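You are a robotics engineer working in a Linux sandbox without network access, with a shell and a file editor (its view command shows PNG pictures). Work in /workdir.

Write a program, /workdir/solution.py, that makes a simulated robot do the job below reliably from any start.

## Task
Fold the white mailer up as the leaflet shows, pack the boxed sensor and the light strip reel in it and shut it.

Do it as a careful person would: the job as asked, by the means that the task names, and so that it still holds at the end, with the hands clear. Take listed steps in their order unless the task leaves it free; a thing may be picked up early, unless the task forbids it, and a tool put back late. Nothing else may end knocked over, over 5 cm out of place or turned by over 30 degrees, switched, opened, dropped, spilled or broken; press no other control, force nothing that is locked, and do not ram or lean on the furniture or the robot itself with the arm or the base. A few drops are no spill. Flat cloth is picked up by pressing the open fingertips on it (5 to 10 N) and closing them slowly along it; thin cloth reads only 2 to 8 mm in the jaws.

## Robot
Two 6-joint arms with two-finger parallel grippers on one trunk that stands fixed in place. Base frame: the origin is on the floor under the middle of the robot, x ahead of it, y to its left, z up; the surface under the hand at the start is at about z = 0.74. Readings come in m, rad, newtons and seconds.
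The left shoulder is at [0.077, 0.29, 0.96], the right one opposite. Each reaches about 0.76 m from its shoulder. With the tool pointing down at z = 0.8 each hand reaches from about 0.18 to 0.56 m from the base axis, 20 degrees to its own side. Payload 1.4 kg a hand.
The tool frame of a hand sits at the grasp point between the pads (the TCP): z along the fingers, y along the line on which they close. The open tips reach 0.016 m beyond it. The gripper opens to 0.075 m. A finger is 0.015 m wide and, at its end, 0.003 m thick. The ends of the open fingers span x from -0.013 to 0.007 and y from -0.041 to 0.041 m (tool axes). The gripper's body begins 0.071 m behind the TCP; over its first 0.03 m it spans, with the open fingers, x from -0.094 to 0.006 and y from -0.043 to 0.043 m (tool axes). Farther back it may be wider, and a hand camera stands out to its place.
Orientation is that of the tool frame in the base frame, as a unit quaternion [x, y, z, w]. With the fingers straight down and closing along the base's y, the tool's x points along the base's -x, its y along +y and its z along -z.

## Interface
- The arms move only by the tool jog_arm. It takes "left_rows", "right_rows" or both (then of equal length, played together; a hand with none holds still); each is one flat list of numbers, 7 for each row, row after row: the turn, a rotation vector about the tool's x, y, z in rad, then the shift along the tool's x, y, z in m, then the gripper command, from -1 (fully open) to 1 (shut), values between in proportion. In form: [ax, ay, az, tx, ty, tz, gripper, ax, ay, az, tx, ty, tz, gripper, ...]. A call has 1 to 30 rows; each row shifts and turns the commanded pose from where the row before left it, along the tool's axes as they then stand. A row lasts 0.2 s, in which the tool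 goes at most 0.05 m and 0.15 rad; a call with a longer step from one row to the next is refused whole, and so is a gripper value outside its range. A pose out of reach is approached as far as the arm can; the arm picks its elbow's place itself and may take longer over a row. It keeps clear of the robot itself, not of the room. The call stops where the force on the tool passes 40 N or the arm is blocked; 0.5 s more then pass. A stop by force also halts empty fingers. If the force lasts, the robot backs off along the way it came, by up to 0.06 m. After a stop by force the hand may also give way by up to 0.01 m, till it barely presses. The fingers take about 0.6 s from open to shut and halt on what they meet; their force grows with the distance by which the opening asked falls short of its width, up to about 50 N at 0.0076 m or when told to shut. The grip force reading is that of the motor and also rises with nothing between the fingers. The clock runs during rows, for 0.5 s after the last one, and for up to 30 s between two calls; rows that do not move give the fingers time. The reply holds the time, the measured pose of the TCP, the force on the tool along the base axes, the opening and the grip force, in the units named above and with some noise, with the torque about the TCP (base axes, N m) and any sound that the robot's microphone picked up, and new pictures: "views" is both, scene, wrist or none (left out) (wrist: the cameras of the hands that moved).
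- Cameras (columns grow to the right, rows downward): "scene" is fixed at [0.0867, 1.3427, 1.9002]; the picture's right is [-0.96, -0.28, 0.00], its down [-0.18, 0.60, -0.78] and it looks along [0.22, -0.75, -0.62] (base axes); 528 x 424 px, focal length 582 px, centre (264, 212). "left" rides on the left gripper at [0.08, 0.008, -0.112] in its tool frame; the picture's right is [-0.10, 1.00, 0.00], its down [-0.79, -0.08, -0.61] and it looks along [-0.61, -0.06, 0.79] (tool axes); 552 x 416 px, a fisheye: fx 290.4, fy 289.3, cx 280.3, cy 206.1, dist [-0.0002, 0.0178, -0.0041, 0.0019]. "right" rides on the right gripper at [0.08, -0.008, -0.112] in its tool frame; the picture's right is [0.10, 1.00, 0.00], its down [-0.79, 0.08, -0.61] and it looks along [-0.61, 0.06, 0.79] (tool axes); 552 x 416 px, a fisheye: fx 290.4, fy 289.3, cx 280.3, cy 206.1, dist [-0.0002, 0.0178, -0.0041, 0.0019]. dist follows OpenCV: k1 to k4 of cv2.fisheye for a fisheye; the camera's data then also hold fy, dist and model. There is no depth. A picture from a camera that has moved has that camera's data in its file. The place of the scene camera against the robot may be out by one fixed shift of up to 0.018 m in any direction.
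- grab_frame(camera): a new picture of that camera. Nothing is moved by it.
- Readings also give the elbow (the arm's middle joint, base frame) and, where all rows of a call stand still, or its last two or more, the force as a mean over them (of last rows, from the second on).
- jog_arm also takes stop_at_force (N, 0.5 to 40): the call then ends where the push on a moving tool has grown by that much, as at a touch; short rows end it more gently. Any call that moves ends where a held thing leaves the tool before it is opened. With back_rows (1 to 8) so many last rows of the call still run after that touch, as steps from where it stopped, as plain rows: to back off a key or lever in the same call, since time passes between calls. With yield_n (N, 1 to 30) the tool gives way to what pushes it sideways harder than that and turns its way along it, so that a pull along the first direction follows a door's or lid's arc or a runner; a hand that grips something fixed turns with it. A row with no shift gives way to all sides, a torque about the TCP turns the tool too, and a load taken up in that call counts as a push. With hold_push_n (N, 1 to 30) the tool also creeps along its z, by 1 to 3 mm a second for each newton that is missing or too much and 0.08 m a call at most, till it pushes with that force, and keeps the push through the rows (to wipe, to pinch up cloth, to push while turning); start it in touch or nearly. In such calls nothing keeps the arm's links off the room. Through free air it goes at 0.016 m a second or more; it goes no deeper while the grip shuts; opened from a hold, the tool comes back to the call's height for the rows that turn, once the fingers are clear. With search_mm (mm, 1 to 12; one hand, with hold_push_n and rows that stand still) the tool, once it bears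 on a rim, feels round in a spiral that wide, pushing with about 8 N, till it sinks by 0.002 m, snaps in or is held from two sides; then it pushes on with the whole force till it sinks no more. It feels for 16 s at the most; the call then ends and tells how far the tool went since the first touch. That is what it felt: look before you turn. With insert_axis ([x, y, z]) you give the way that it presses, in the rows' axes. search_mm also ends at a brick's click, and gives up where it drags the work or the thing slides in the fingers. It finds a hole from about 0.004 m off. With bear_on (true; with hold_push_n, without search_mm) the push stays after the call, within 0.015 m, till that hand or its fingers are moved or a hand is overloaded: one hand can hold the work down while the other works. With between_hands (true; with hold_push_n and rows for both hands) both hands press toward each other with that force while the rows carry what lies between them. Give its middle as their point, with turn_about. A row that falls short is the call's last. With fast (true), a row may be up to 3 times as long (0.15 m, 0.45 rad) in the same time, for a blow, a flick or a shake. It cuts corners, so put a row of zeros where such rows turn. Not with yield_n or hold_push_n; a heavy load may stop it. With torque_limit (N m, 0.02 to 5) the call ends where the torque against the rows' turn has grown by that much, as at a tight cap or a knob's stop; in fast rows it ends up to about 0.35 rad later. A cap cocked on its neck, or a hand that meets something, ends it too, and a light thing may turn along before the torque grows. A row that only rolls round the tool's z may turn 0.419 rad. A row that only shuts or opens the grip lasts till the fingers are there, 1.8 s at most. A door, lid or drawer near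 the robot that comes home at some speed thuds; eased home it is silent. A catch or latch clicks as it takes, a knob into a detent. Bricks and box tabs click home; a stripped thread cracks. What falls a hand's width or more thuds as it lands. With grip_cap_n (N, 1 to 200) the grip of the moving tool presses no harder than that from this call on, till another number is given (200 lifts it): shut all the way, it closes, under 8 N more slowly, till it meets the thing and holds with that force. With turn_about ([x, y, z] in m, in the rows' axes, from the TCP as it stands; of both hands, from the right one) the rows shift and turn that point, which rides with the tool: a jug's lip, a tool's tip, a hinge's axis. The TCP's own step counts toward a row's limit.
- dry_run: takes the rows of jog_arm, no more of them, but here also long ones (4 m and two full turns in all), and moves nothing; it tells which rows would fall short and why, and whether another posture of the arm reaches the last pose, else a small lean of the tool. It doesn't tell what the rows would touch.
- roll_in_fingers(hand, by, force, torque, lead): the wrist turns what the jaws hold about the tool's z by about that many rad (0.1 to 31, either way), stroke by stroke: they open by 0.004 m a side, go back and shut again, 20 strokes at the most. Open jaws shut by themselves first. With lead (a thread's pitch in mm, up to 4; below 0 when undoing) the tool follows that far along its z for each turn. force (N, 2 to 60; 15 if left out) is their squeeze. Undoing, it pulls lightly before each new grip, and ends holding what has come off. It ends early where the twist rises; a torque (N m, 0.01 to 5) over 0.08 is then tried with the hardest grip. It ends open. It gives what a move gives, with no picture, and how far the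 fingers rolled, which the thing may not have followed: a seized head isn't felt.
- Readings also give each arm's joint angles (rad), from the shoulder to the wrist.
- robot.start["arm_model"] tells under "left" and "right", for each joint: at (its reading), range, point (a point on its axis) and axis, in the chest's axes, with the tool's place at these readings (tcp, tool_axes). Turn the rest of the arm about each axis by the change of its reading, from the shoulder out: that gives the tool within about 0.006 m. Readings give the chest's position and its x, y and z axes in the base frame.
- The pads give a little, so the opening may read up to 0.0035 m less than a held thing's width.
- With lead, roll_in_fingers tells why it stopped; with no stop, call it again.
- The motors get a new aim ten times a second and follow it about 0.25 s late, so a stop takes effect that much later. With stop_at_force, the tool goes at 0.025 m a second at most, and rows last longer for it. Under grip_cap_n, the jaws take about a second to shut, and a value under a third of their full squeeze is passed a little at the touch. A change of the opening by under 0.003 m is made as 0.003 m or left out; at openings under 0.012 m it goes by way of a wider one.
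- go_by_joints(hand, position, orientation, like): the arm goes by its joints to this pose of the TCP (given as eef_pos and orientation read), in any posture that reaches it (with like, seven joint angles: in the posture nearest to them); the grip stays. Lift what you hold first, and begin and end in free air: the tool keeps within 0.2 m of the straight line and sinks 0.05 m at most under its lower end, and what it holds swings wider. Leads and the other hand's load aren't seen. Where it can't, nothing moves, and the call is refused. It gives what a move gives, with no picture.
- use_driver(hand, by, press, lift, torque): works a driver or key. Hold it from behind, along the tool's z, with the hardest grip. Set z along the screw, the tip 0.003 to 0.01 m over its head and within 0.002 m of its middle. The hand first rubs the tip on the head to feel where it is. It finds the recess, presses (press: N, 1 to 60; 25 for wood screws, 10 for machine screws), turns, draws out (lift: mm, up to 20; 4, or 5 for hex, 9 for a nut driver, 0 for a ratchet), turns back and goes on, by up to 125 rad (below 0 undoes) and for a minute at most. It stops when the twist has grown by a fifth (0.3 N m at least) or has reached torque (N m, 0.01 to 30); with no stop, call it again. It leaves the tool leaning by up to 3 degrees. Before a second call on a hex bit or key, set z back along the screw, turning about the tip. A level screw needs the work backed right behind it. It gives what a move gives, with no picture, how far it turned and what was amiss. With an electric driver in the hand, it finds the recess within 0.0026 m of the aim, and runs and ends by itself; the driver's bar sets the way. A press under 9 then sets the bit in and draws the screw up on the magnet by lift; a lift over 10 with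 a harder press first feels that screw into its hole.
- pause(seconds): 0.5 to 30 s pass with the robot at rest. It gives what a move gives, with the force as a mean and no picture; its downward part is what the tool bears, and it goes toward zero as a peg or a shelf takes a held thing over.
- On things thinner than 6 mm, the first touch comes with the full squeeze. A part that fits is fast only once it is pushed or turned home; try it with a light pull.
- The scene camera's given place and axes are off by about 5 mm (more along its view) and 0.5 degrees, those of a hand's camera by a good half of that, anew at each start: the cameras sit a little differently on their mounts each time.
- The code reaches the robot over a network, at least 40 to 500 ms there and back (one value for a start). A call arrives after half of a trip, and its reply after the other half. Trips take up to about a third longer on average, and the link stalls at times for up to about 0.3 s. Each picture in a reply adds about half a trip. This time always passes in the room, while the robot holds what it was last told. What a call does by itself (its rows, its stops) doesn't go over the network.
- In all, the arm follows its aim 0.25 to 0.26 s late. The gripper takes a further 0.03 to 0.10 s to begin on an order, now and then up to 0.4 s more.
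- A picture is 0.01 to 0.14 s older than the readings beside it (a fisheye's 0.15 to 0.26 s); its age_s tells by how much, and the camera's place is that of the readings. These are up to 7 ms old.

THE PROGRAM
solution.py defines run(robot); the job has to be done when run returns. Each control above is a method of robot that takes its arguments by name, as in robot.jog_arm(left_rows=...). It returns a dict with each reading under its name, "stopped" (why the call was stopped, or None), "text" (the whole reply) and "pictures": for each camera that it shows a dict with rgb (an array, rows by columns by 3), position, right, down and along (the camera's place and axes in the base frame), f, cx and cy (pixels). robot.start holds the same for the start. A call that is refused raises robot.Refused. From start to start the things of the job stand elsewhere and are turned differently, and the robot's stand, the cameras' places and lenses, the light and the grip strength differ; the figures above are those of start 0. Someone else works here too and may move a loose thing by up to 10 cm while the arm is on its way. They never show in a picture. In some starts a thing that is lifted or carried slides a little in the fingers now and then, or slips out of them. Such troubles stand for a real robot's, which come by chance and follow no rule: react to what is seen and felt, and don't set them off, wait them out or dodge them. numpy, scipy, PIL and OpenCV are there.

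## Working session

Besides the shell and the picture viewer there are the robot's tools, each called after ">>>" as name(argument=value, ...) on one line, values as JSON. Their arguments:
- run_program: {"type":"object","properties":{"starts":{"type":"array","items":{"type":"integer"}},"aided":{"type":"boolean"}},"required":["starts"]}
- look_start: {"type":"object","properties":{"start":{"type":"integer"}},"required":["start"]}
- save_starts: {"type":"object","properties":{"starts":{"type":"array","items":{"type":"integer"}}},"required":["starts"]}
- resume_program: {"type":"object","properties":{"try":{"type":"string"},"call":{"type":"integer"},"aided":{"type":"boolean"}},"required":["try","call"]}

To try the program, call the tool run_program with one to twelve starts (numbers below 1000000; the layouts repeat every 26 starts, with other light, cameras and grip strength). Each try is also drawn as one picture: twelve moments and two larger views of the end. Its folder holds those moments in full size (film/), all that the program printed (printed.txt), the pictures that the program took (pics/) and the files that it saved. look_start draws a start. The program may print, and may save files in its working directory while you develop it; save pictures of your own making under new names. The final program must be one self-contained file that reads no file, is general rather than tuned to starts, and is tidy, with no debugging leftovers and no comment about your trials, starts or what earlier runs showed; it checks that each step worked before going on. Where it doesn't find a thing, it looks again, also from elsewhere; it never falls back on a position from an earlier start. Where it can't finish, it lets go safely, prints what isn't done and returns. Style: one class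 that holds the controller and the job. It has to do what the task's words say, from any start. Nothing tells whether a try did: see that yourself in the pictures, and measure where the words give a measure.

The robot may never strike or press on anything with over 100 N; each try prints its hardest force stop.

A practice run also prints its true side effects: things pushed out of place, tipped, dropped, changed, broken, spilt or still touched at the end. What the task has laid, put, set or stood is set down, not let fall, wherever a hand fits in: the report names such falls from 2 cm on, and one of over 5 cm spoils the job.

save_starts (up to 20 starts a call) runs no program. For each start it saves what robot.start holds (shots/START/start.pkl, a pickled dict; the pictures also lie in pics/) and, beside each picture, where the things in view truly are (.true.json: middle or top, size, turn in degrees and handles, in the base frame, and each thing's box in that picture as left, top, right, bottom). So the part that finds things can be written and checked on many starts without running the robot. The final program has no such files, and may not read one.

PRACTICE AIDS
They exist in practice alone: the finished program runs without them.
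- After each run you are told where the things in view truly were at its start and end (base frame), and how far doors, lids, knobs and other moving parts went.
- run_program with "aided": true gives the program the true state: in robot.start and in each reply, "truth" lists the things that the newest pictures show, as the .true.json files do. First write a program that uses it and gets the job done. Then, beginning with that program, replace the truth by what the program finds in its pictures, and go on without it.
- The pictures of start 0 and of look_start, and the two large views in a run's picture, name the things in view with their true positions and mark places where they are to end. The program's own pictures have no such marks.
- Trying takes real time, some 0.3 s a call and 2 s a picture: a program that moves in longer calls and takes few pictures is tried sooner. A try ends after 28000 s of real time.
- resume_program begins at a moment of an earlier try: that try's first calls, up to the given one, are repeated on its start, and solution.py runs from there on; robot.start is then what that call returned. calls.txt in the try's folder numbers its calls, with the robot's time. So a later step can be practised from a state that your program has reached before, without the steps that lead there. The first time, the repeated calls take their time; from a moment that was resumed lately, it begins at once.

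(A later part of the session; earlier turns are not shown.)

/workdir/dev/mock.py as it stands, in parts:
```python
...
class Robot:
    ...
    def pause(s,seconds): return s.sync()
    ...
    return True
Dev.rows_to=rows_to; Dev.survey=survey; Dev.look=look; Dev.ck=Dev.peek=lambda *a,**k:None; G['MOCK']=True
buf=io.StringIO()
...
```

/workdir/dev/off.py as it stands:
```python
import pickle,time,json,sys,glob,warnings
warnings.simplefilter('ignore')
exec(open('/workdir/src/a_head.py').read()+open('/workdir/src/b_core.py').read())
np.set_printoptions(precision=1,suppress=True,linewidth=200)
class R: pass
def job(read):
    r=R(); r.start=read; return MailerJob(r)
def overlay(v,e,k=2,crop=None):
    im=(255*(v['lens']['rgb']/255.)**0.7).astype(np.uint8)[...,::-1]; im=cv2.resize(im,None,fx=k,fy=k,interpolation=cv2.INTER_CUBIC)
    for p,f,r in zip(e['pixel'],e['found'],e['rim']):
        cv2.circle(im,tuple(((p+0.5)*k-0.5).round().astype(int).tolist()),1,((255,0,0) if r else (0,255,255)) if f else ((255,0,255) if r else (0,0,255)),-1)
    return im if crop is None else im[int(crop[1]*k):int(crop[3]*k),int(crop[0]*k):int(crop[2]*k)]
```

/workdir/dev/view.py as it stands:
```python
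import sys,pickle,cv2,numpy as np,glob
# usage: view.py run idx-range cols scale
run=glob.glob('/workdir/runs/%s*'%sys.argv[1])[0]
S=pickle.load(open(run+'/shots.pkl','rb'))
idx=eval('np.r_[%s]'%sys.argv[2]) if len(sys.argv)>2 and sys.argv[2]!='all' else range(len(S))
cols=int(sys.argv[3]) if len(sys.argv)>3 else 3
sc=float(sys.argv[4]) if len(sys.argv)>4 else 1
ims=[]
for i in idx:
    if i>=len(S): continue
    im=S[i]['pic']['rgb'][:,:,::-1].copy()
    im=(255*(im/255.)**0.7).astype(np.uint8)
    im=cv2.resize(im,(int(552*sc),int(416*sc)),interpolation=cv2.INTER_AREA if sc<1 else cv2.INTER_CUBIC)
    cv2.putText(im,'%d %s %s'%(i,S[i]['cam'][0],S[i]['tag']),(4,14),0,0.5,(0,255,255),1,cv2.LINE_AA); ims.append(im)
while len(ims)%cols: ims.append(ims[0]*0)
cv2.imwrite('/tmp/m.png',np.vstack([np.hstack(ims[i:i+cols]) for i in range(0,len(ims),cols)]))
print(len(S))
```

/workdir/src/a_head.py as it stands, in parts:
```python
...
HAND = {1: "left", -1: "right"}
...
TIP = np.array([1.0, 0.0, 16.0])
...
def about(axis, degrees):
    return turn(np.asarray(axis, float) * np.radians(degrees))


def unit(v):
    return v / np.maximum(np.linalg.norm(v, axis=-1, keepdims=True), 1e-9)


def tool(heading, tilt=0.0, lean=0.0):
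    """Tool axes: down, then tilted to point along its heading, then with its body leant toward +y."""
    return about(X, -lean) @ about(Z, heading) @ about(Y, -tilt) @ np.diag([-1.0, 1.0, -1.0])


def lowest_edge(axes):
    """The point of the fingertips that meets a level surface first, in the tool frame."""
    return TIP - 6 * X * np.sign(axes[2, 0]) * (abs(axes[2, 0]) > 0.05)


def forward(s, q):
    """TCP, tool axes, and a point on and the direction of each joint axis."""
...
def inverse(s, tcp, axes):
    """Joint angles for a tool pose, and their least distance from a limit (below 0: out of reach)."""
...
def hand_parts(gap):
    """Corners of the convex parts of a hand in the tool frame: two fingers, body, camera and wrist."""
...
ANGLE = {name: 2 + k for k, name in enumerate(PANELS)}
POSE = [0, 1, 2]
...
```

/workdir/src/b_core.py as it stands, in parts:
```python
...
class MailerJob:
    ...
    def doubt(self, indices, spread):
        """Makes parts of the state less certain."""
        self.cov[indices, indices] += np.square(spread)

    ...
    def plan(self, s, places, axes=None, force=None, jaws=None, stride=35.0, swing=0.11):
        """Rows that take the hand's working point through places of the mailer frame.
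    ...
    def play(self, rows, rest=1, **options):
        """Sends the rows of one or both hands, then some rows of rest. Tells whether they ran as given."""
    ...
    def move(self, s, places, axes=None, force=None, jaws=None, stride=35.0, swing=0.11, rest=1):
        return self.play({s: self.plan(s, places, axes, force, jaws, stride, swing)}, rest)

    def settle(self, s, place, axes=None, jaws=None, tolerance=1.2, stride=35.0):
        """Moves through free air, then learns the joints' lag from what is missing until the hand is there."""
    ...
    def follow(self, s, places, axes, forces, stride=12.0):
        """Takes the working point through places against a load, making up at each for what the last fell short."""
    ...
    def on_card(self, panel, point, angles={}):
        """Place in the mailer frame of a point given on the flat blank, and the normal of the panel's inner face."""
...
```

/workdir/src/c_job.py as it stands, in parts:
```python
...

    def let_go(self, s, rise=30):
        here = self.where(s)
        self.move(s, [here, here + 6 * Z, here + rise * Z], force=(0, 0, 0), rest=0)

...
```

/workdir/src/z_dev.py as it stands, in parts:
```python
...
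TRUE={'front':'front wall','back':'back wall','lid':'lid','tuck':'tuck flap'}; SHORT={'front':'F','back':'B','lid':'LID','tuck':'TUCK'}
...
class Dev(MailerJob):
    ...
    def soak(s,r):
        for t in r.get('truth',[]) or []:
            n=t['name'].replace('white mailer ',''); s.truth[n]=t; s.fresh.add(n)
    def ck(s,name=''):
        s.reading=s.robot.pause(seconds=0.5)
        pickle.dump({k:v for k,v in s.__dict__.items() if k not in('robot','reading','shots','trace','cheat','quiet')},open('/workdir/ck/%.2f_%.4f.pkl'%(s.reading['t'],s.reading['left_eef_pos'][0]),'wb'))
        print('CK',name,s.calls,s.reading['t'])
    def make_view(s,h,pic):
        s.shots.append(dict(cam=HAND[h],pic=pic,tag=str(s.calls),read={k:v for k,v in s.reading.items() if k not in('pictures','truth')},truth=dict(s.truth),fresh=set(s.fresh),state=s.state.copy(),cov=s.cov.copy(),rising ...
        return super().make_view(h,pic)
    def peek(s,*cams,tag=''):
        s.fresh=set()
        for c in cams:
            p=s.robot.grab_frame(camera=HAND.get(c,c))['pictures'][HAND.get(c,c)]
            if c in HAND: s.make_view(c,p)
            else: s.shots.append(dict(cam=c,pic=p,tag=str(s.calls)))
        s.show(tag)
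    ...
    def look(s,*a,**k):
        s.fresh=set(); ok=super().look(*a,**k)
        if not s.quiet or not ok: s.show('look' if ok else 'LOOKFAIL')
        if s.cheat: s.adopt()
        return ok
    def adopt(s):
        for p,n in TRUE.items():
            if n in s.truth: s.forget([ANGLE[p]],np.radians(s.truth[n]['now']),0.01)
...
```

View /tmp/m.png

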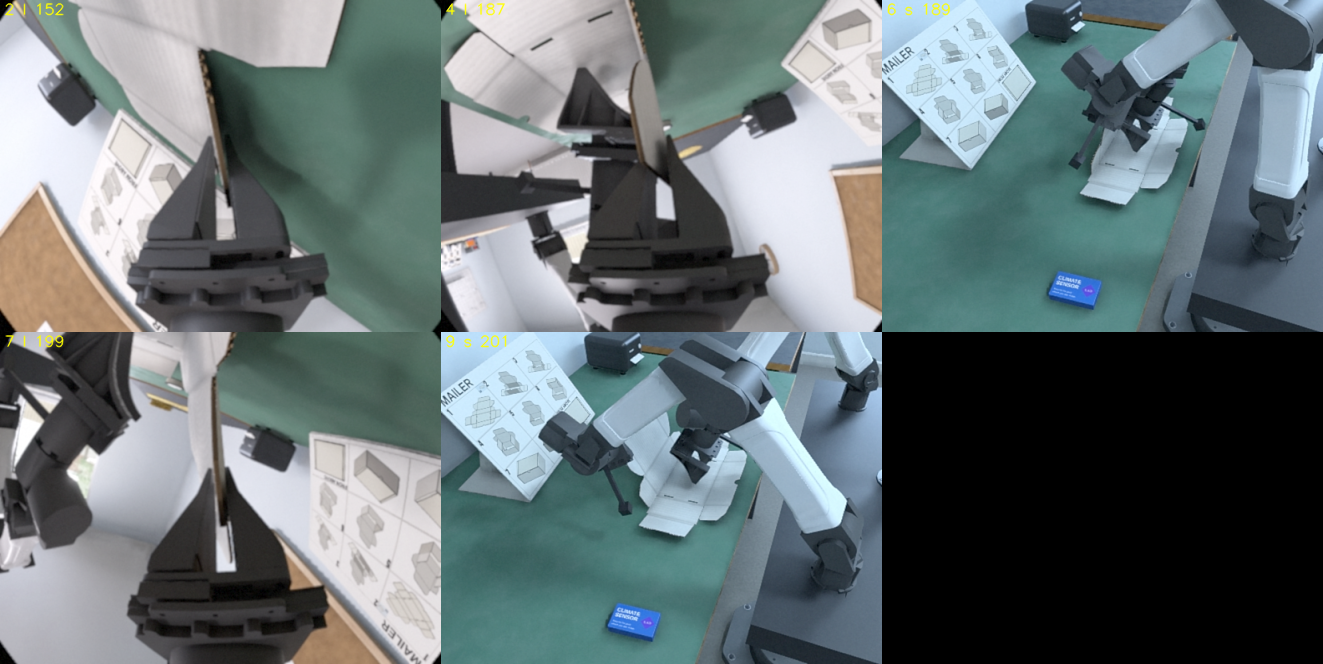

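```bash
cd /workdir; python3 - <<'E'
p='src/c_job.py'; t=open(p).read()
t=t.replace("    def let_go(self",'''    def pin(self, s, x, y, axes, force):
        """Holds flat card down with the shut fingertips."""
        self.point[s] = lowest_edge(axes)
        self.settle(s, [(x, y, 45), (x, y, 10)], axes, 0, tolerance=1.5)
        self.move(s, (x, y, 2), stride=4, rest=0)
        self.move(s, [(x, y, 2)] * 3, force=np.outer([0.2, 0.6, 1], -force * Z), rest=0)

    def let_go(self''')
open(p,'w').write(t)
p='dev/mock.py'; t=open(p).read()
t=t.replace("Dev.ck=Dev.peek=lambda *a,**k:None;","Dev.ck=Dev.peek=Dev.adopt=lambda *a,**k:None;")
open(p,'w').write(t)
E
cat > /tmp/lib.py <<'E'
def seta(j,**k):
    for p,n in SHORT.items():
        if n in k: j.state[ANGLE[p]]=np.radians(k[n])
def fork(j,th,depth=14,r=128):
    P,A,F=[],[],[]
    for t in th:
        w=np.interp(t,[0,10,20,40,60,80,100],[45,35,25,20,15,5,0]); p=np.interp(t,[0,10,20,40,60,80,140],[-25,-20,-10,5,15,35,50])
        P.append(j.on_card(('wing',1),(56.5+r,82+depth,-1.5),{'back':t,('wing',1):w,'lid':0})[0]); A.append(about(Y,-t)@tool(0,-p,90-w)); F.append(2*about(Y,-t)@Z)
    return P,A,F
E
cat > dev/mk.sh <<'E'
#!/bin/bash
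cd /workdir; cat - > /tmp/exp.py; cat src/a_head.py src/b_core.py src/c_job.py src/z_dev.py /tmp/lib.py /tmp/exp.py > solution.py; python3 dev/mock.py "$@"
E
dev/mk.sh ck225.0 <<'E'
def exp(j):
    j.adopt(); j.trace=1; seta(j,B=55)
    P,A,F=fork(j,[53]); j.follow(1,P,A,0*Z)
    j.let_go(-1,70); j.look(-1)
    j.move(-1,(0,-150,70),tool(0,10,-35),jaws=0); j.pin(-1,0,-149,tool(0,10,-35),30); j.trace=2
    j.follow(1,*fork(j,[68,84,98,110,122,134,146,152])); j.peek(1,-1,'scene'); j.trace=0
    P,A,F=fork(j,[135,115,100,86]); j.follow(1,P,A,np.array(F)*np.array([.7,.4,.15,0])[:,None]); seta(j,B=84,Lw=5)
    j.move(1,P[-1]-65*A[-1][:,2],jaws=30); j.let_go(-1,70); j.point[1]=TIP
    j.play({1:j.plan(1,(-10,190,130),tool(0,10,25),jaws=0),-1:j.plan(-1,(-110,-60,130),tool(60,20),jaws=0)}); j.look(1); j.look(-1); j.ck('back')
E
```

```text
3: l Lw=1
6: l Lw=0 ik=-39 trunk=-3 cmdtrunk=-7 cmdik=0
7: l ik=-11 trunk=14 cmdtrunk=-20 cmdik=0
mock t=33
```

```bash
cd /workdir; cat > /tmp/t.py <<'E'
exec(open('/workdir/dev/off.py').read())
for cx in (385,420):
  c=np.array([cx,0,740.])
  for th in (110,130,140,150):
    out=[]
    for w in (-20,-10,0,10):
        ok=[]
        for p in range(-45,86,5):
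            Rw=about(Y,-th); A=Rw@tool(0,-p,90-w)
            tip=c+np.array([56.5,0,1.5])+Rw@np.array([120,82+15*np.cos(np.radians(w)),15*np.sin(np.radians(w))])
            tcp=tip-A@TIP; q,m=inverse(1,tcp,A); P=np.vstack(hand_parts(7)[1::2]+hand_parts(7)[4:])@A.T+tcp
            J=forward(1,q)[2]
            tr=np.linalg.norm(np.maximum(np.c_[P[:,0]-155,abs(P[:,1])-200,P[:,2]-860],0),axis=1).min()
            if m>0.12 and P[:,2].min()>750 and J[3:,2].min()>790 and tr>25: ok.append(p)
        out.append('w%d:%s'%(w,'%d..%d'%(ok[0],ok[-1]) if ok else '-'))
    print(cx,th,*out)
E
python3 /tmp/t.py
```

```text
385 110 w-20:25..85 w-10:15..85 w0:10..85 w10:10..85
385 130 w-20:25..85 w-10:10..85 w0:10..85 w10:30..85
385 140 w-20:25..85 w-10:10..85 w0:50..85 w10:60..85
385 150 w-20:25..75 w-10:10..75 w0:- w10:-
420 110 w-20:30..85 w-10:15..85 w0:10..85 w10:10..85
420 130 w-20:25..85 w-10:10..85 w0:10..85 w10:25..85
420 140 w-20:25..85 w-10:10..85 w0:15..85 w10:50..85
420 150 w-20:25..75 w-10:15..75 w0:- w10:-
```

```bash
cd /workdir; sed -i 's/\[0,10,20,40,60,80,100\],\[45,35,25,20,15,5,0\]/[0,10,20,40,60,80,100,130,150],[45,35,25,20,15,5,0,-10,-16]/; s/\[-25,-20,-10,5,15,35,50\]/[-25,-20,-10,5,15,35,45]/' /tmp/lib.py
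cp /tmp/exp.py /tmp/e.py; dev/mk.sh ck225.0 < /tmp/e.py
```

```text
3: l Lw=1
6: l Lw=0 ik=6 trunk=15 cmdtrunk=12
7: l cmdtrunk=5
mock t=32
```

>>> resume_program(try="036_start11", call=202, aided=true)

```text
start 11: the program ran to its end; ended at 263 s after 47 calls; force stops 0; side effects: none; picture: runs/037_start11/film.png
truly, at the start (base frame, m): white mailer middle [0.413, 0.002, 0.741], turned -74.0 degrees; boxed sensor middle [0.352, 0.436, 0.749], turned -175.0 degrees; white mailer inside top [0.417, 0.003, 0.743], turned -74.0 degrees; light strip reel middle [0.461, -0.386, 0.748], turned -156.0 degrees; white mailer right front ear middle [0.36, -0.132, 0.741], turned to -0.0 degrees (shut 90.0, open 0.0); white mailer right outer wall middle [0.447, -0.118, 0.741], turned to -0.0 degrees (shut 90.0, open 0.0); white mailer right wall top middle [0.456, -0.152, 0.741], turned to 0.0 degrees (shut 90.0, open 0.0); white mailer right inner wall middle [0.465, -0.185, 0.741], turned to 0.0 degrees (shut 90.0, open 0.0); white mailer left inner wall middle [0.361, 0.189, 0.741], turned to 0.0 degrees (shut 90.0, open 0.0); white mailer left wall top middle [0.37, 0.156, 0.741], turned to 0.0 degrees (shut 90.0, open 0.0); white mailer front wall middle [0.329, -0.021, 0.741], turned to 0.0 degrees (shut 90.0, open 0.0); white mailer left outer wall middle [0.379, 0.123, 0.741], turned to -0.0 degrees (shut 90.0, open 0.0); white mailer left front ear middle [0.299, 0.09, 0.741], turned to -0.0 degrees (shut 90.0, open 0.0); white mailer left back ear middle [0.466, 0.136, 0.741], turned to 0.0 degrees (shut 90.0, open 0.0); white mailer right back ear middle [0.527, -0.085, 0.741], turned to 0.0 degrees (shut 90.0, open 0.0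); white mailer back wall middle [0.498, 0.026, 0.741], turned to -0.0 degrees (shut 90.0, open 0.0)
truly, at the end (base frame, m): white mailer middle [0.392, 0.004, 0.741], turned -86.0 degrees; boxed sensor middle [0.352, 0.436, 0.749], turned -175.0 degrees; white mailer inside top [0.396, 0.004, 0.743], turned -86.0 degrees; light strip reel middle [0.461, -0.386, 0.748], turned -156.0 degrees; white mailer left inner wall middle [0.379, 0.195, 0.753], turned to 20.3 degrees (shut 90.0, open 0.0); white mailer left lid wing middle [0.47, 0.114, 0.856], turned to 3.9 degrees (shut 90.0, open 0.0); white mailer left wall top middle [0.381, 0.163, 0.742], turned to 0.4 degrees (shut 90.0, open 0.0); white mailer left outer wall middle [0.384, 0.129, 0.742], turned to 0.4 degrees (shut 90.0, open 0.0); white mailer left back ear middle [0.45, 0.123, 0.77], turned to -1.2 degrees (shut 90.0, open 0.0); white mailer left front ear middle [0.299, 0.113, 0.75], turned to 0.0 degrees (shut 90.0, open 0.0); white mailer front wall middle [0.306, -0.002, 0.751], turned to 17.0 degrees (shut 90.0, open 0.0); white mailer right front ear middle [0.315, -0.117, 0.751], turned to 0.9 degrees (shut 90.0, open 0.0); white mailer right lid wing middle [0.486, -0.095, 0.856], turned to 0.0 degrees (shut 90.0, open 0.0); white mailer lid middle [0.478, 0.01, 0.855], turned to 3.3 degrees (shut 90.0, open 0.0); white mailer tuck flap middle [0.498, 0.011, 0.936], turned to -1.3 degrees (shut 90.0, open 0.0); white mailer right outer wall middle [0.4, -0.121, 0.742], turned to 0.1 degrees (shut 90.0, open 0.0)
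truly, parts that move: white mailer right front ear turns from 90 (shut) to 0 (open) degrees: -0 at the start, -0 to 0.9 on the way, 0.9 at the end; white mailer right outer wall turns from 90 (shut) to 0 (open) degrees: -0 at the start, -0 to 2 on the way, 0.1 at the end; white mailer right wall top turns from 90 (shut) to 0 (open) degrees: 0 at the start, 0 to 0.4 on the way, 0.4 at the end; white mailer right inner wall turns from 90 (shut) to 0 (open) degrees: 0 at the start, 0 to 20.6 on the way, 20.5 at the end; white mailer left inner wall turns from 90 (shut) to 0 (open) degrees: 0 at the start, 0 to 20.3 on the way, 20.3 at the end; white mailer left wall top turns from 90 (shut) to 0 (open) degrees: 0 at the start, 0 to 0.5 on the way, 0.4 at the end; white mailer front wall turns from 90 (shut) to 0 (open) degrees: 0 at the start, 0 to 17 on the way, 17 at the end; white mailer left outer wall turns from 90 (shut) to 0 (open) degrees: -0 at the start, -0 to 0.4 on the way, 0.4 at the end
   follow [131.5  95.8 105.3] [ 1.7 -2.2  3. ] [0. 0. 0.]
  #0 LOOKFAIL F=17 B=52 LID=2 TUCK=-1 Li=20 Lw=16 | 391 -0 1.1 d [-2.2  1.1] -0.1 
   B=68 [103.3  96.  120.6] [ 4.1  1.4 -2.3] [-1.9  0.   0.7]
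   B=82 [ 70.4  96.1 128.7] [ 3.3  0.2 -2.1] [-1.4 -0.1 -0.2]
   Lw=11 [ 40.1  96.  128.4] [-0.5 -3.1  1.8] [-0.9 -0.5 -1.3]
   Lw=7 [ 14.9  95.9 122.6] [ 1.  -3.4  1.4] [-0.8 -0.9 -1.7]
   Lw=4 [ -8.6  95.7 111.8] [ 3.5 -3.6  2.1] [-0.3 -1.8 -2.5]
   Lw=-5 [-29.4  95.4  96.5] [ 5.2 -3.4  8.4] [ 1.  -3.1 -3.9]
   LID=10 Lbe=-4 Lw=-5 Rbe=-4 [-46.8  95.2  77.2] [-6.   0.2 -1.5] [ 0.9 -2.7 -2.8]
   LID=14 Lbe=-6 Lw=-5 Rbe=-6 [-54.   95.   66.3] [-6.5  0.4 -2.5] [-1.1 -1.6 -1.3]
  #3  LID=14 Lbe=-7 Lw=-5 Rfe=1 Rbe=-7 Ri=21 | 391 -0 1.1 d [-2.2  1.1] 0.9 
  #4 LOOKFAIL F=17 LID=3 TUCK=-1 Lbe=-1 Li=20 Lw=4 Rfe=1 | 391 -0 1.1 d [0.8 4.1] 2.9 
  #5 LOOKFAIL F=17 LID=3 TUCK=-1 Lbe=-1 Li=20 Lw=4 Rfe=1 | 391 -0 1.1 d [0.8 4.1] 2.9 
CK back 249 263.4
```

```bash
cd /workdir; python3 - <<'E'
import pickle,numpy as np
S=pickle.load(open('runs/037_start11/shots.pkl','rb'))
for i in (2,5):
    s=S[i]; print(i,s['cam'],s['tag'])
    for n in s['fresh']:
        if any(k in n for k in('back','lid','tuck')) or n=='white mailer':
            t=s['truth'][n]; print('  ',n,t['centre'],t.get('now'),t.get('pivot'),t.get('handles'),t.get('axis'))
E
python3 dev/view.py 037 1,2,3,4,5 3 0.8
```

```text
2 right 238
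   left lid wing [0.345, 0.105, 0.809] -4.9 [0.347, 0.082, 0.806] [[0.335, 0.127, 0.815]] [-0.9, -0.03, 0.44]
   left back ear [0.421, 0.117, 0.763] -6.8 [0.418, 0.092, 0.762] [[0.424, 0.136, 0.763]] [-0.76, -0.02, 0.65]
   right back ear [0.427, -0.113, 0.763] -6.8 [0.423, -0.088, 0.762] [[0.432, -0.132, 0.763]] [0.76, 0.02, -0.65]
   right lid wing [0.351, -0.106, 0.807] 0.0 [0.352, -0.082, 0.806] [[0.341, -0.129, 0.812]] [0.9, 0.03, -0.44]
   white mailer [0.389, 0.001, 0.741] None None None None
   lid [0.348, -0.001, 0.807] 14.1 [0.397, 0.001, 0.782] None [0.03, -1.0, 0.0]
5 right 248
   left lid wing [0.47, 0.114, 0.856] 3.9 [0.473, 0.091, 0.854] [[0.469, 0.137, 0.868]] [0.23, 0.02, 0.97]
   left back ear [0.45, 0.123, 0.77] -1.2 [0.451, 0.098, 0.772] [[0.448, 0.142, 0.766]] [0.28, 0.02, 0.96]
   tuck flap [0.498, 0.011, 0.936] -1.3 [0.491, 0.01, 0.909] [[0.503, 0.011, 0.955]] [0.07, -1.0, 0.0]
   right lid wing [0.486, -0.095, 0.856] 0.0 [0.483, -0.072, 0.854] [[0.49, -0.118, 0.867]] [-0.23, -0.02, -0.97]
   white mailer [0.392, 0.004, 0.741] None None None None
   lid [0.478, 0.01, 0.855] 3.3 [0.466, 0.009, 0.802] None [0.07, -1.0, 0.0]
6
```

View /tmp/m.png

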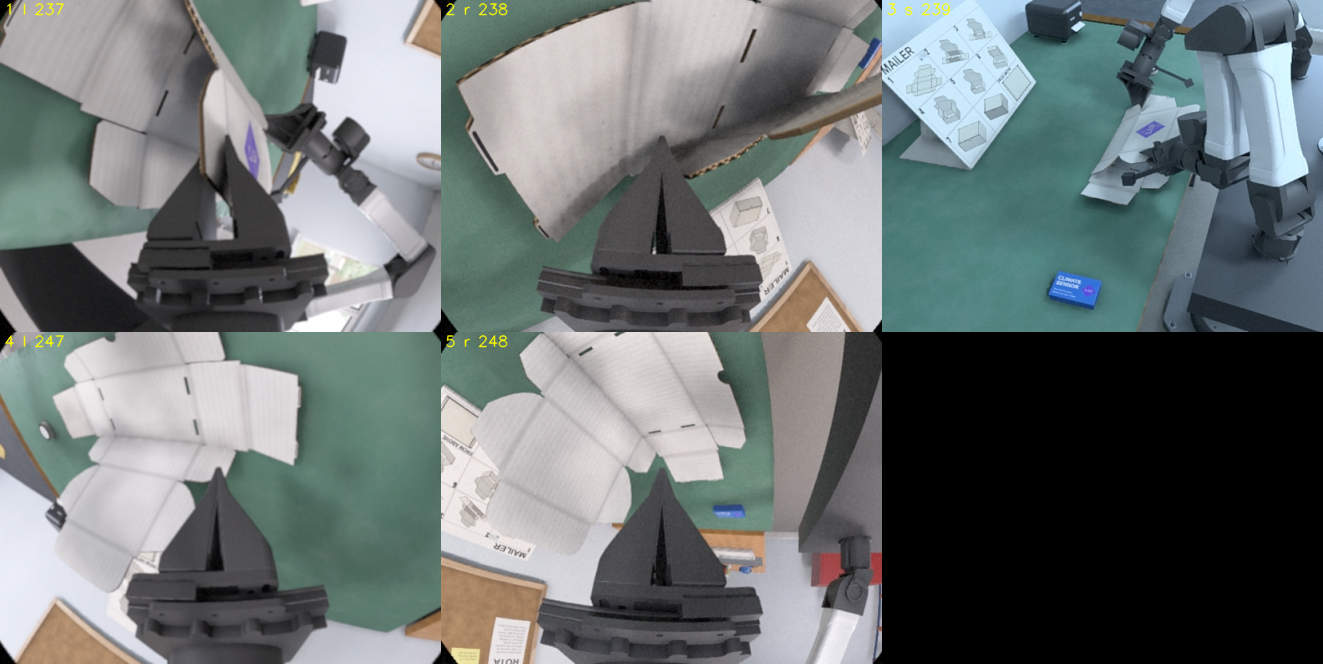

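```bash
cd /workdir; python3 - <<'E'
p='src/z_dev.py'; t=open(p).read()
t=t.replace("""s.truth[n]=t; s.fresh.add(n)
""","""s.truth[n]=t; s.fresh.add(n)
        seen={t['name'].replace('white mailer ',''):t for t in r.get('truth',[]) or []}
        for w in('front','back'):
            for h in HAND:
                e=seen.get(TRUE[w+' ear',h])
                if e and TRUE[w] not in seen:
                    x=np.array(e['axis'])*h*(1 if w=='back' else -1); d=np.radians(s.truth['white mailer']['yaw']+90)
                    s.truth[TRUE[w]]=dict(s.truth.get(TRUE[w],{}),now=np.degrees(np.arctan2(x[2],(x[0]*np.cos(d)+x[1]*np.sin(d))*(1 if w=='back' else -1)))); s.fresh.add(TRUE[w])
""")
t=t.replace("""        if s.cheat: s.adopt()
""","""        if s.cheat: s.adopt()
        if s.cheat and not ok: ok=super().look(a[0]); s.adopt(); print('   again',ok,s.state[:2],np.degrees(s.state[2]).round(1))
""").replace("        s.fresh=set(); ok=super().look(*a,**k)\n","        s.fresh=set(); s.doubt(POSE,[3,3,0.03]) if s.cheat else 0; ok=super().look(*a,**k)\n")
open(p,'w').write(t)
E
cat >> /tmp/lib.py <<'E'
def front(j,th,y=74):
    P,A,F=[],[],[]
    for t in th:
        a=about(Y,-np.interp(t,[30,90,140],[25,5,-8]))@tool(90,28)
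        edge,n=j.on_card('front',(-119,y,-1.5),{'front':t}); face=j.on_card('front',(-107,y,-5),{'front':t})[0]
        k=np.interp(t,[75,95],[0,1]); P.append((1-k)*(edge+a@[0,5.5,14])+k*face); A.append(a); F.append(4.5*unit(n+0.8*X*(t<60)))
    return P,A,F
E
dev/mk.sh ck263.4 <<'E'
def exp(j):
    seta(j,B=74); j.look(1); j.look(-1); j.trace=0
    j.pin(1,-10,150,tool(0,10,30),28)
    P,A,F=front(j,[17,24,34,46,60,74,88,102,116,128,138,146]); j.point[-1]=TIP
    j.settle(-1,[P[0]+[-12,0,50],P[0]-10*X],A[0],0); j.trace=2
    j.follow(-1,P,A,F,stride=6); j.peek(-1,1); j.robot.pause(seconds=15); j.trace=0
    P,A,F=front(j,[125,100,70]); j.follow(-1,P,A,np.array(F)*np.array([.6,.25,0])[:,None]); seta(j,F=78)
    j.move(-1,[P[-1]+[-10,0,50],(-60,-30,130)]); j.look(-1); j.ck('front')
E
```

```text
5: r trunk=0 cmdtrunk=0
6: r trunk=0 cmdtrunk=0
mock t=27
```

>>> resume_program(try="037_start11", call=249, aided=true)

```text
start 11: the program ran to its end; ended at 316 s after 57 calls; force stops 0; side effects: kit mailer left side is still touched; picture: runs/038_start11/film.png
truly, at the start (base frame, m): white mailer middle [0.413, 0.002, 0.741], turned -74.0 degrees; boxed sensor middle [0.352, 0.436, 0.749], turned -175.0 degrees; white mailer inside top [0.417, 0.003, 0.743], turned -74.0 degrees; light strip reel middle [0.461, -0.386, 0.748], turned -156.0 degrees; white mailer right front ear middle [0.36, -0.132, 0.741], turned to -0.0 degrees (shut 90.0, open 0.0); white mailer right outer wall middle [0.447, -0.118, 0.741], turned to -0.0 degrees (shut 90.0, open 0.0); white mailer right wall top middle [0.456, -0.152, 0.741], turned to 0.0 degrees (shut 90.0, open 0.0); white mailer right inner wall middle [0.465, -0.185, 0.741], turned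 to 0.0 degrees (shut 90.0, open 0.0); white mailer left inner wall middle [0.361, 0.189, 0.741], turned to 0.0 degrees (shut 90.0, open 0.0); white mailer left wall top middle [0.37, 0.156, 0.741], turned to 0.0 degrees (shut 90.0, open 0.0); white mailer front wall middle [0.329, -0.021, 0.741], turned to 0.0 degrees (shut 90.0, open 0.0); white mailer left outer wall middle [0.379, 0.123, 0.741], turned to -0.0 degrees (shut 90.0, open 0.0); white mailer left front ear middle [0.299, 0.09, 0.741], turned to -0.0 degrees (shut 90.0, open 0.0); white mailer left back ear middle [0.466, 0.136, 0.741], turned to 0.0 degrees (shut 90.0, open 0.0); white mailer right back ear middle [0.527, -0.085, 0.741], turned to 0.0 degrees (shut 90.0, open 0.0); white mailer back wall middle [0.498, 0.026, 0.741], turned to -0.0 degrees (shut 90.0, open 0.0)
truly, at the end (base frame, m): white mailer middle [0.392, 0.004, 0.742], turned -86.0 degrees; boxed sensor middle [0.352, 0.436, 0.749], turned -175.0 degrees; white mailer inside top [0.396, 0.004, 0.743], turned -86.0 degrees; light strip reel middle [0.461, -0.386, 0.748], turned -156.0 degrees; white mailer left wall top middle [0.381, 0.163, 0.741], turned to 0.6 degrees (shut 90.0, open 0.0); white mailer left inner wall middle [0.379, 0.195, 0.753], turned to 20.3 degrees (shut 90.0, open 0.0); white mailer left outer wall middle [0.384, 0.128, 0.741], turned to -0.1 degrees (shut 90.0, open 0.0); white mailer left back ear middle [0.45, 0.123, 0.77], turned to -1.2 degrees (shut 90.0, open 0.0); white mailer left front ear middle [0.299, 0.113, 0.75], turned to 0.0 degrees (shut 90.0, open 0.0); white mailer left lid wing middle [0.47, 0.114, 0.856], turned to 3.9 degrees (shut 90.0, open 0.0); white mailer front wall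 middle [0.306, -0.002, 0.75], turned to 15.6 degrees (shut 90.0, open 0.0); white mailer lid middle [0.478, 0.009, 0.856], turned to 3.3 degrees (shut 90.0, open 0.0); white mailer right front ear middle [0.314, -0.117, 0.75], turned to 0.9 degrees (shut 90.0, open 0.0); white mailer right lid wing middle [0.486, -0.096, 0.856], turned to 0.0 degrees (shut 90.0, open 0.0); white mailer back wall middle [0.457, 0.008, 0.772], turned to 73.6 degrees (shut 90.0, open 0.0); white mailer tuck flap middle [0.498, 0.011, 0.936], turned to -1.3 degrees (shut 90.0, open 0.0)
truly, parts that move: white mailer right front ear turns from 90 (shut) to 0 (open) degrees: -0 at the start, -0 to 0.9 on the way, 0.9 at the end; white mailer right outer wall turns from 90 (shut) to 0 (open) degrees: -0 at the start, -0 to 2 on the way, 0.1 at the end; white mailer right wall top turns from 90 (shut) to 0 (open) degrees: 0 at the start, 0 to 0.4 on the way, 0.4 at the end; white mailer right inner wall turns from 90 (shut) to 0 (open) degrees: 0 at the start, 0 to 20.6 on the way, 20.5 at the end; white mailer left inner wall turns from 90 (shut) to 0 (open) degrees: 0 at the start, 0 to 20.3 on the way, 20.3 at the end; white mailer left wall top turns from 90 (shut) to 0 (open) degrees: 0 at the start, 0 to 0.6 on the way, 0.6 at the end; white mailer front wall turns from 90 (shut) to 0 (open) degrees: 0 at the start, 0 to 17 on the way, 15.6 at the end; white mailer left outer wall turns from 90 (shut) to 0 (open) degrees: -0 at the start, -0.1 to 0.4 on the way, -0.1 at the end
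  #0 look F=17(17) B=74(74) LID=3(3) TUCK=-1(-1) Lbe=-1(-1) Li=20(20) Lw=4(4) Rfe=1(1) | 391 7 3.9 d [ 0.7 -2.7] 0.1 
  #1 look F=17(18) B=74(74) LID=3(3) TUCK=-1(-1) Lbe=-1(-1) Li=20(21) Lw=4(4) Rfe=1(1) | 392 7 3.8 d [ 0.  -2.8] 0.2 
    [-116.5   80.6    4.8] [-56.4 -18.1 -39.8] [3.4 0.  3. ]
    [-114.    80.6   12. ] [-46.1 -25.  -66.9] [-4.4 -3.2  5.3]
    [-109.2   80.6   21.7] [-20.6  -6.8 -34.1] [-4.4 -1.7 -0.7]
    [-102.    80.6   31.9] [-22.   -5.7 -30.1] [-0.8  1.1 -5.6]
    [-91.2  80.6  41.5] [-32.3 -14.8 -34.4] [ 1.1  2.3 -6. ]
    [-78.4  80.6  48. ] [-28.5  -5.9 -28.2] [ 1.1  2.  -6.9]
    [-63.7  76.3  51.5] [-28.5  -8.8 -29. ] [ 1.6  2.4 -8. ]
    [-50.9  74.   51.9] [-26.4  -5.5 -26.7] [ 1.6  2.5 -9.1]
    [-38.9  74.   49.1] [-28.1  -4.7 -24.8] [  1.5   2.7 -10.2]
    [-29.3  74.   44.4] [-24.5  -5.1 -23.2] [  0.8   2.7 -10.9]
    [-22.3  74.   39. ] [-21.6  -5.8 -20.8] [  0.3   2.7 -11.5]
    [-17.4  74.   33.9] [-16.2  -4.7 -17.3] [ -0.3   2.5 -11.9]
  #3  F=16 B=74 LID=3 TUCK=-1 Lbe=-1 Li=20 Lw=4 Rbe=-2 | 392 7 3.8 d [ 0.  -2.8] 0.2 
  #4 LOOKFAIL F=16 B=74 LID=3 TUCK=-1 Lbe=-1 Li=20 Lw=4 Rfe=1 | 392 7 3.8 d [ 0.  -2.8] 0.2 
   again True [392.    7.5] 4.3
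CK front 306 315.7
```

```bash
cd /workdir; python3 - <<'E'
exec(open('/workdir/dev/off.py').read())
S=pickle.load(open('runs/038_start11/shots.pkl','rb'))
print(S[1]['read']['right_joint angles'],S[2]['read']['right_joint angles'],S[2]['read']['right_eef_pos'])
c=np.array([392,7,740.])
for a in (25,15,5,-8):
  for h,t in((90,28),(90,0),(60,20),(45,0),(0,20),(0,0)):
    A=about(Y,-a)@tool(h,t); tcp=c+[-116,80,5]-A@TIP; q,m=inverse(-1,tcp,A); P=np.vstack(hand_parts(0))@A.T+tcp
    d=np.linalg.norm(np.maximum(np.c_[P[:,0]-155,abs(P[:,1])-200,P[:,2]-860],0),axis=1); print(a,h,t,round(m,2),d.min().round(),P[d.argmin()].round(),forward(-1,q)[2][3:].round().ravel())
E
cat runs/038_start11/calls.txt | sed -n 262,275p | tr '\n' ';'
```

```text
[0.805, -0.024, 0.0, 2.129, 0.513, 1.536, -0.272] [0.763, 0.874, 0.0, 1.285, 0.71, 1.145, -0.787] [0.3887, 0.0707, 0.8053]
25 90 28 0.94 7.0 [162. 114. 859.] [183.   1. 970. 199.  41. 910. 214.  60. 878.]
25 90 0 0.91 20.0 [175. 182. 831.] [196. 122. 984. 199. 132. 910. 216. 132. 874.]
25 60 20 1.08 0.0 [141. -34. 810.] [176.  34. 974. 188.  70. 910. 210.  81. 879.]
25 45 0 0.93 0.0 [144.  29. 817.] [223. 107. 997. 228. 119. 924. 245. 119. 888.]
25 0 20 0.79 0.0 [117.  65. 757.] [173.  67. 977. 179.  87. 906. 207.  87. 878.]
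25 0 0 0.96 0.0 [131.  65. 811.] [ 234.   74. 1002.  240.   87.  929.  257.   87.  893.]
15 90 28 1.02 33.0 [184. 114. 877.] [212.   6. 984. 229.  41. 921. 238.  60. 887.]
15 90 0 0.8 37.0 [192.  81. 848.] [226. 125. 995. 229. 132. 921. 239. 132. 883.]
15 60 20 1.16 0.0 [154. -34. 832.] [205.  39. 989. 218.  70. 923. 234.  81. 888.]
15 45 0 0.8 4.0 [159.  29. 839.] [ 256.  111. 1003.  260.  119.  929.  270.  119.  891.]
15 0 20 0.93 0.0 [121.  65. 784.] [202.  70. 992. 208.  87. 920. 231.  87. 887.]
15 0 0 0.88 0.0 [144.  65. 835.] [ 268.   79. 1006.  272.   87.  933.  283.   87.  894.]
5 90 28 1.13 57.0 [212. 138. 847.] [243.  12. 993. 260.  41. 926. 263.  60. 891.]
5 90 0 0.66 56.0 [211.  81. 861.] [ 259.  130. 1001.  260.  132.  927.  264.  132.  887.]
5 60 20 1.27 16.0 [171. -34. 852.] [237.  45. 999. 250.  70. 930. 260.  81. 893.]
5 45 0 0.65 22.0 [177.  29. 858.] [ 290.  116. 1003.  292.  119.  929.  295.  119.  890.]
5 0 20 0.96 0.0 [131.  65. 811.] [ 234.   74. 1002.  240.   87.  929.  257.   87.  893.]
5 0 0 0.73 7.0 [162.  65. 856.] [ 303.   84. 1005.  305.   87.  931.  308.   87.  891.]
-8 90 28 1.16 75.0 [230.  48. 812.] [287.  21. 995. 301.  41. 925. 296.  60. 890.]
-8 90 0 0.43 76.0 [231. 182. 823.] [304. 136. 999. 301. 132. 926. 296. 132. 886.]
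-8 60 20 1.08 44.0 [199. -22. 835.] [ 281.   52. 1003.  292.   70.  931.  294.   81.  893.]
-8 45 0 0.4 53.0 [205.  29. 877.] [336. 124. 995. 333. 119. 921. 327. 119. 882.]
-8 0 20 0.83 0.0 [149.  65. 842.] [ 278.   80. 1006.  282.   87.  933.  290.   87.  894.]
-8 0 0 0.5 40.0 [190.  65. 879.] [350.  92. 993. 346.  87. 919. 340.  87. 880.]
262 277.9 s grab_frame;263 278.0 s grab_frame;264 279.0 s jog_arm;265 279.1 s grab_frame;266 279.2 s grab_frame;267 280.2 s jog_arm;268 280.3 s grab_frame;269 280.4 s grab_frame;270 281.7 s jog_arm;271 281.8 s grab_frame;272 281.9 s grab_frame;273 283.1 s jog_arm;274 283.2 s grab_frame;275 283.3 s grab_frame;
```

View /workdir/runs/038_start11/film/10_287s.png

```text
The path /workdir/runs/038_start11/film/10_287s.png does not exist. Please provide a valid path.
```

```bash
cd /workdir; grep -c . runs/038_start11/printed.txt; grep '!!' runs/038_start11/printed.txt; ls runs/038_start11/film; sed -n 250,262p runs/038_start11/calls.txt | tr '\n' ';'; python3 - <<'E'
import cv2,glob,numpy as np
f=sorted(glob.glob('runs/038_start11/film/*'))[-3:]
cv2.imwrite('/tmp/m.png',np.hstack([cv2.imread(x) for x in f]))
E
```

```text
18
00_224s.png
01_248s.png
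02_262s.png
03_278s.png
04_280s.png
05_282s.png
06_285s.png
07_286s.png
08_289s.png
09_291s.png
10_293s.png
11_316s.png
250 263.5 s grab_frame;251 263.6 s grab_frame;252 265.5 s jog_arm;253 266.7 s jog_arm;254 267.9 s jog_arm;255 268.9 s jog_arm;256 270.1 s jog_arm;257 273.0 s jog_arm;258 274.2 s jog_arm;259 275.4 s jog_arm;260 276.6 s jog_arm;261 277.8 s jog_arm;262 277.9 s grab_frame;
```

View /tmp/m.png

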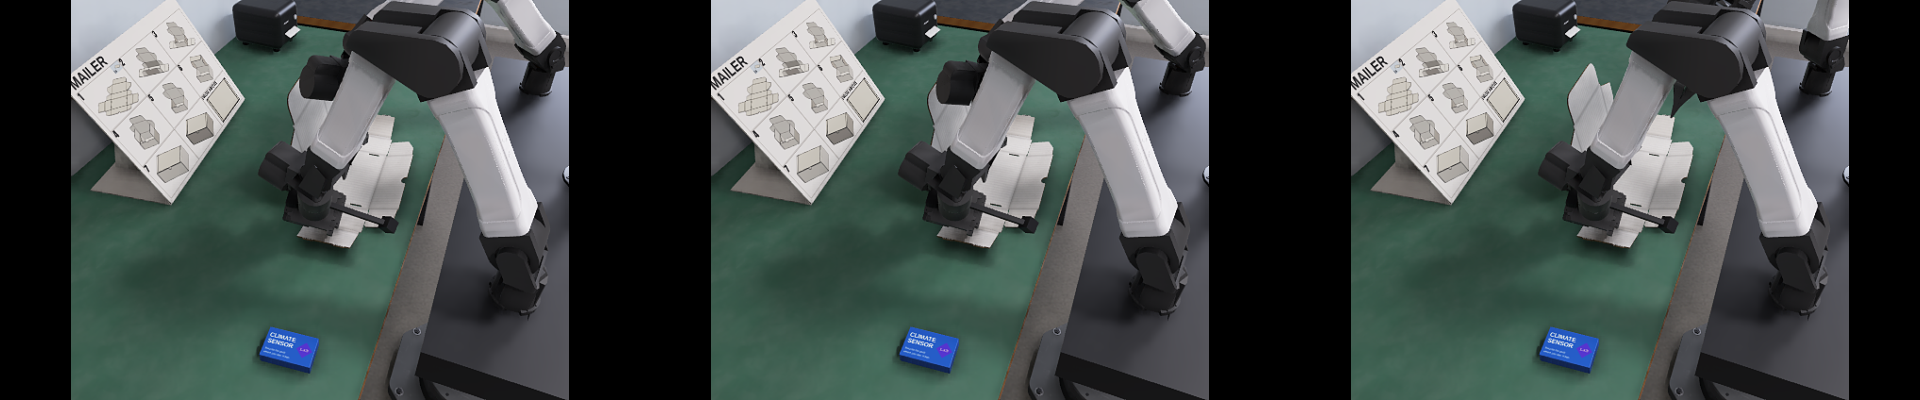

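```bash
cd /workdir; python3 - <<'E'
exec(open('/workdir/dev/off.py').read())
for run,i,ck in(('037',5,'263.4'),('038',4,'315.7')):
    S=pickle.load(open(glob.glob('runs/%s*'%run)[0]+'/shots.pkl','rb')); C=pickle.load(open(glob.glob('ck/%s*'%ck)[0],'rb'))
    for s in HAND: print(run,s,C['command'][s][0],np.array(S[i]['read'][HAND[s]+'_eef_pos'])*1000,C['aim'][s][0],C['lag'][s]*1000)
E
```

```text
037 1 [358.3 199.3 880.3] [364.8 196.2 887. ] [375.6 196.4 884.4] [[ -8.2 -26.3 -13.2 -17.2 -13.  -10.2]
 [ -0.1  21.9   6.7  17.6   9.   11.4]]
037 -1 [274.7 -85.  883.1] [298.9 -59.9 921.4] [282.9 -61.2 887.4] [[-22.2 -16.  -16.3   8.1 -10.9 -40.7]
 [  1.8  65.8  27.9  41.1  37.1  13. ]]
038 1 [306.1 210.8 699.7] [366.2 166.6 754. ] [375.7 164.5 756.7] [[ -8.2 -33.  -13.2  -6.9 -15.2 -13.7]
 [  4.5  11.4  12.   17.7   9.    9.1]]
038 -1 [296.5 -71.7 849.5] [328.5 -44.2 895.8] [331.5 -33.9 884.3] [[-22.2  -5.5 -16.3  18.6 -27.4 -30.2]
 [ 33.3  66.9  41.4  72.6  37.1  44.5]]
```

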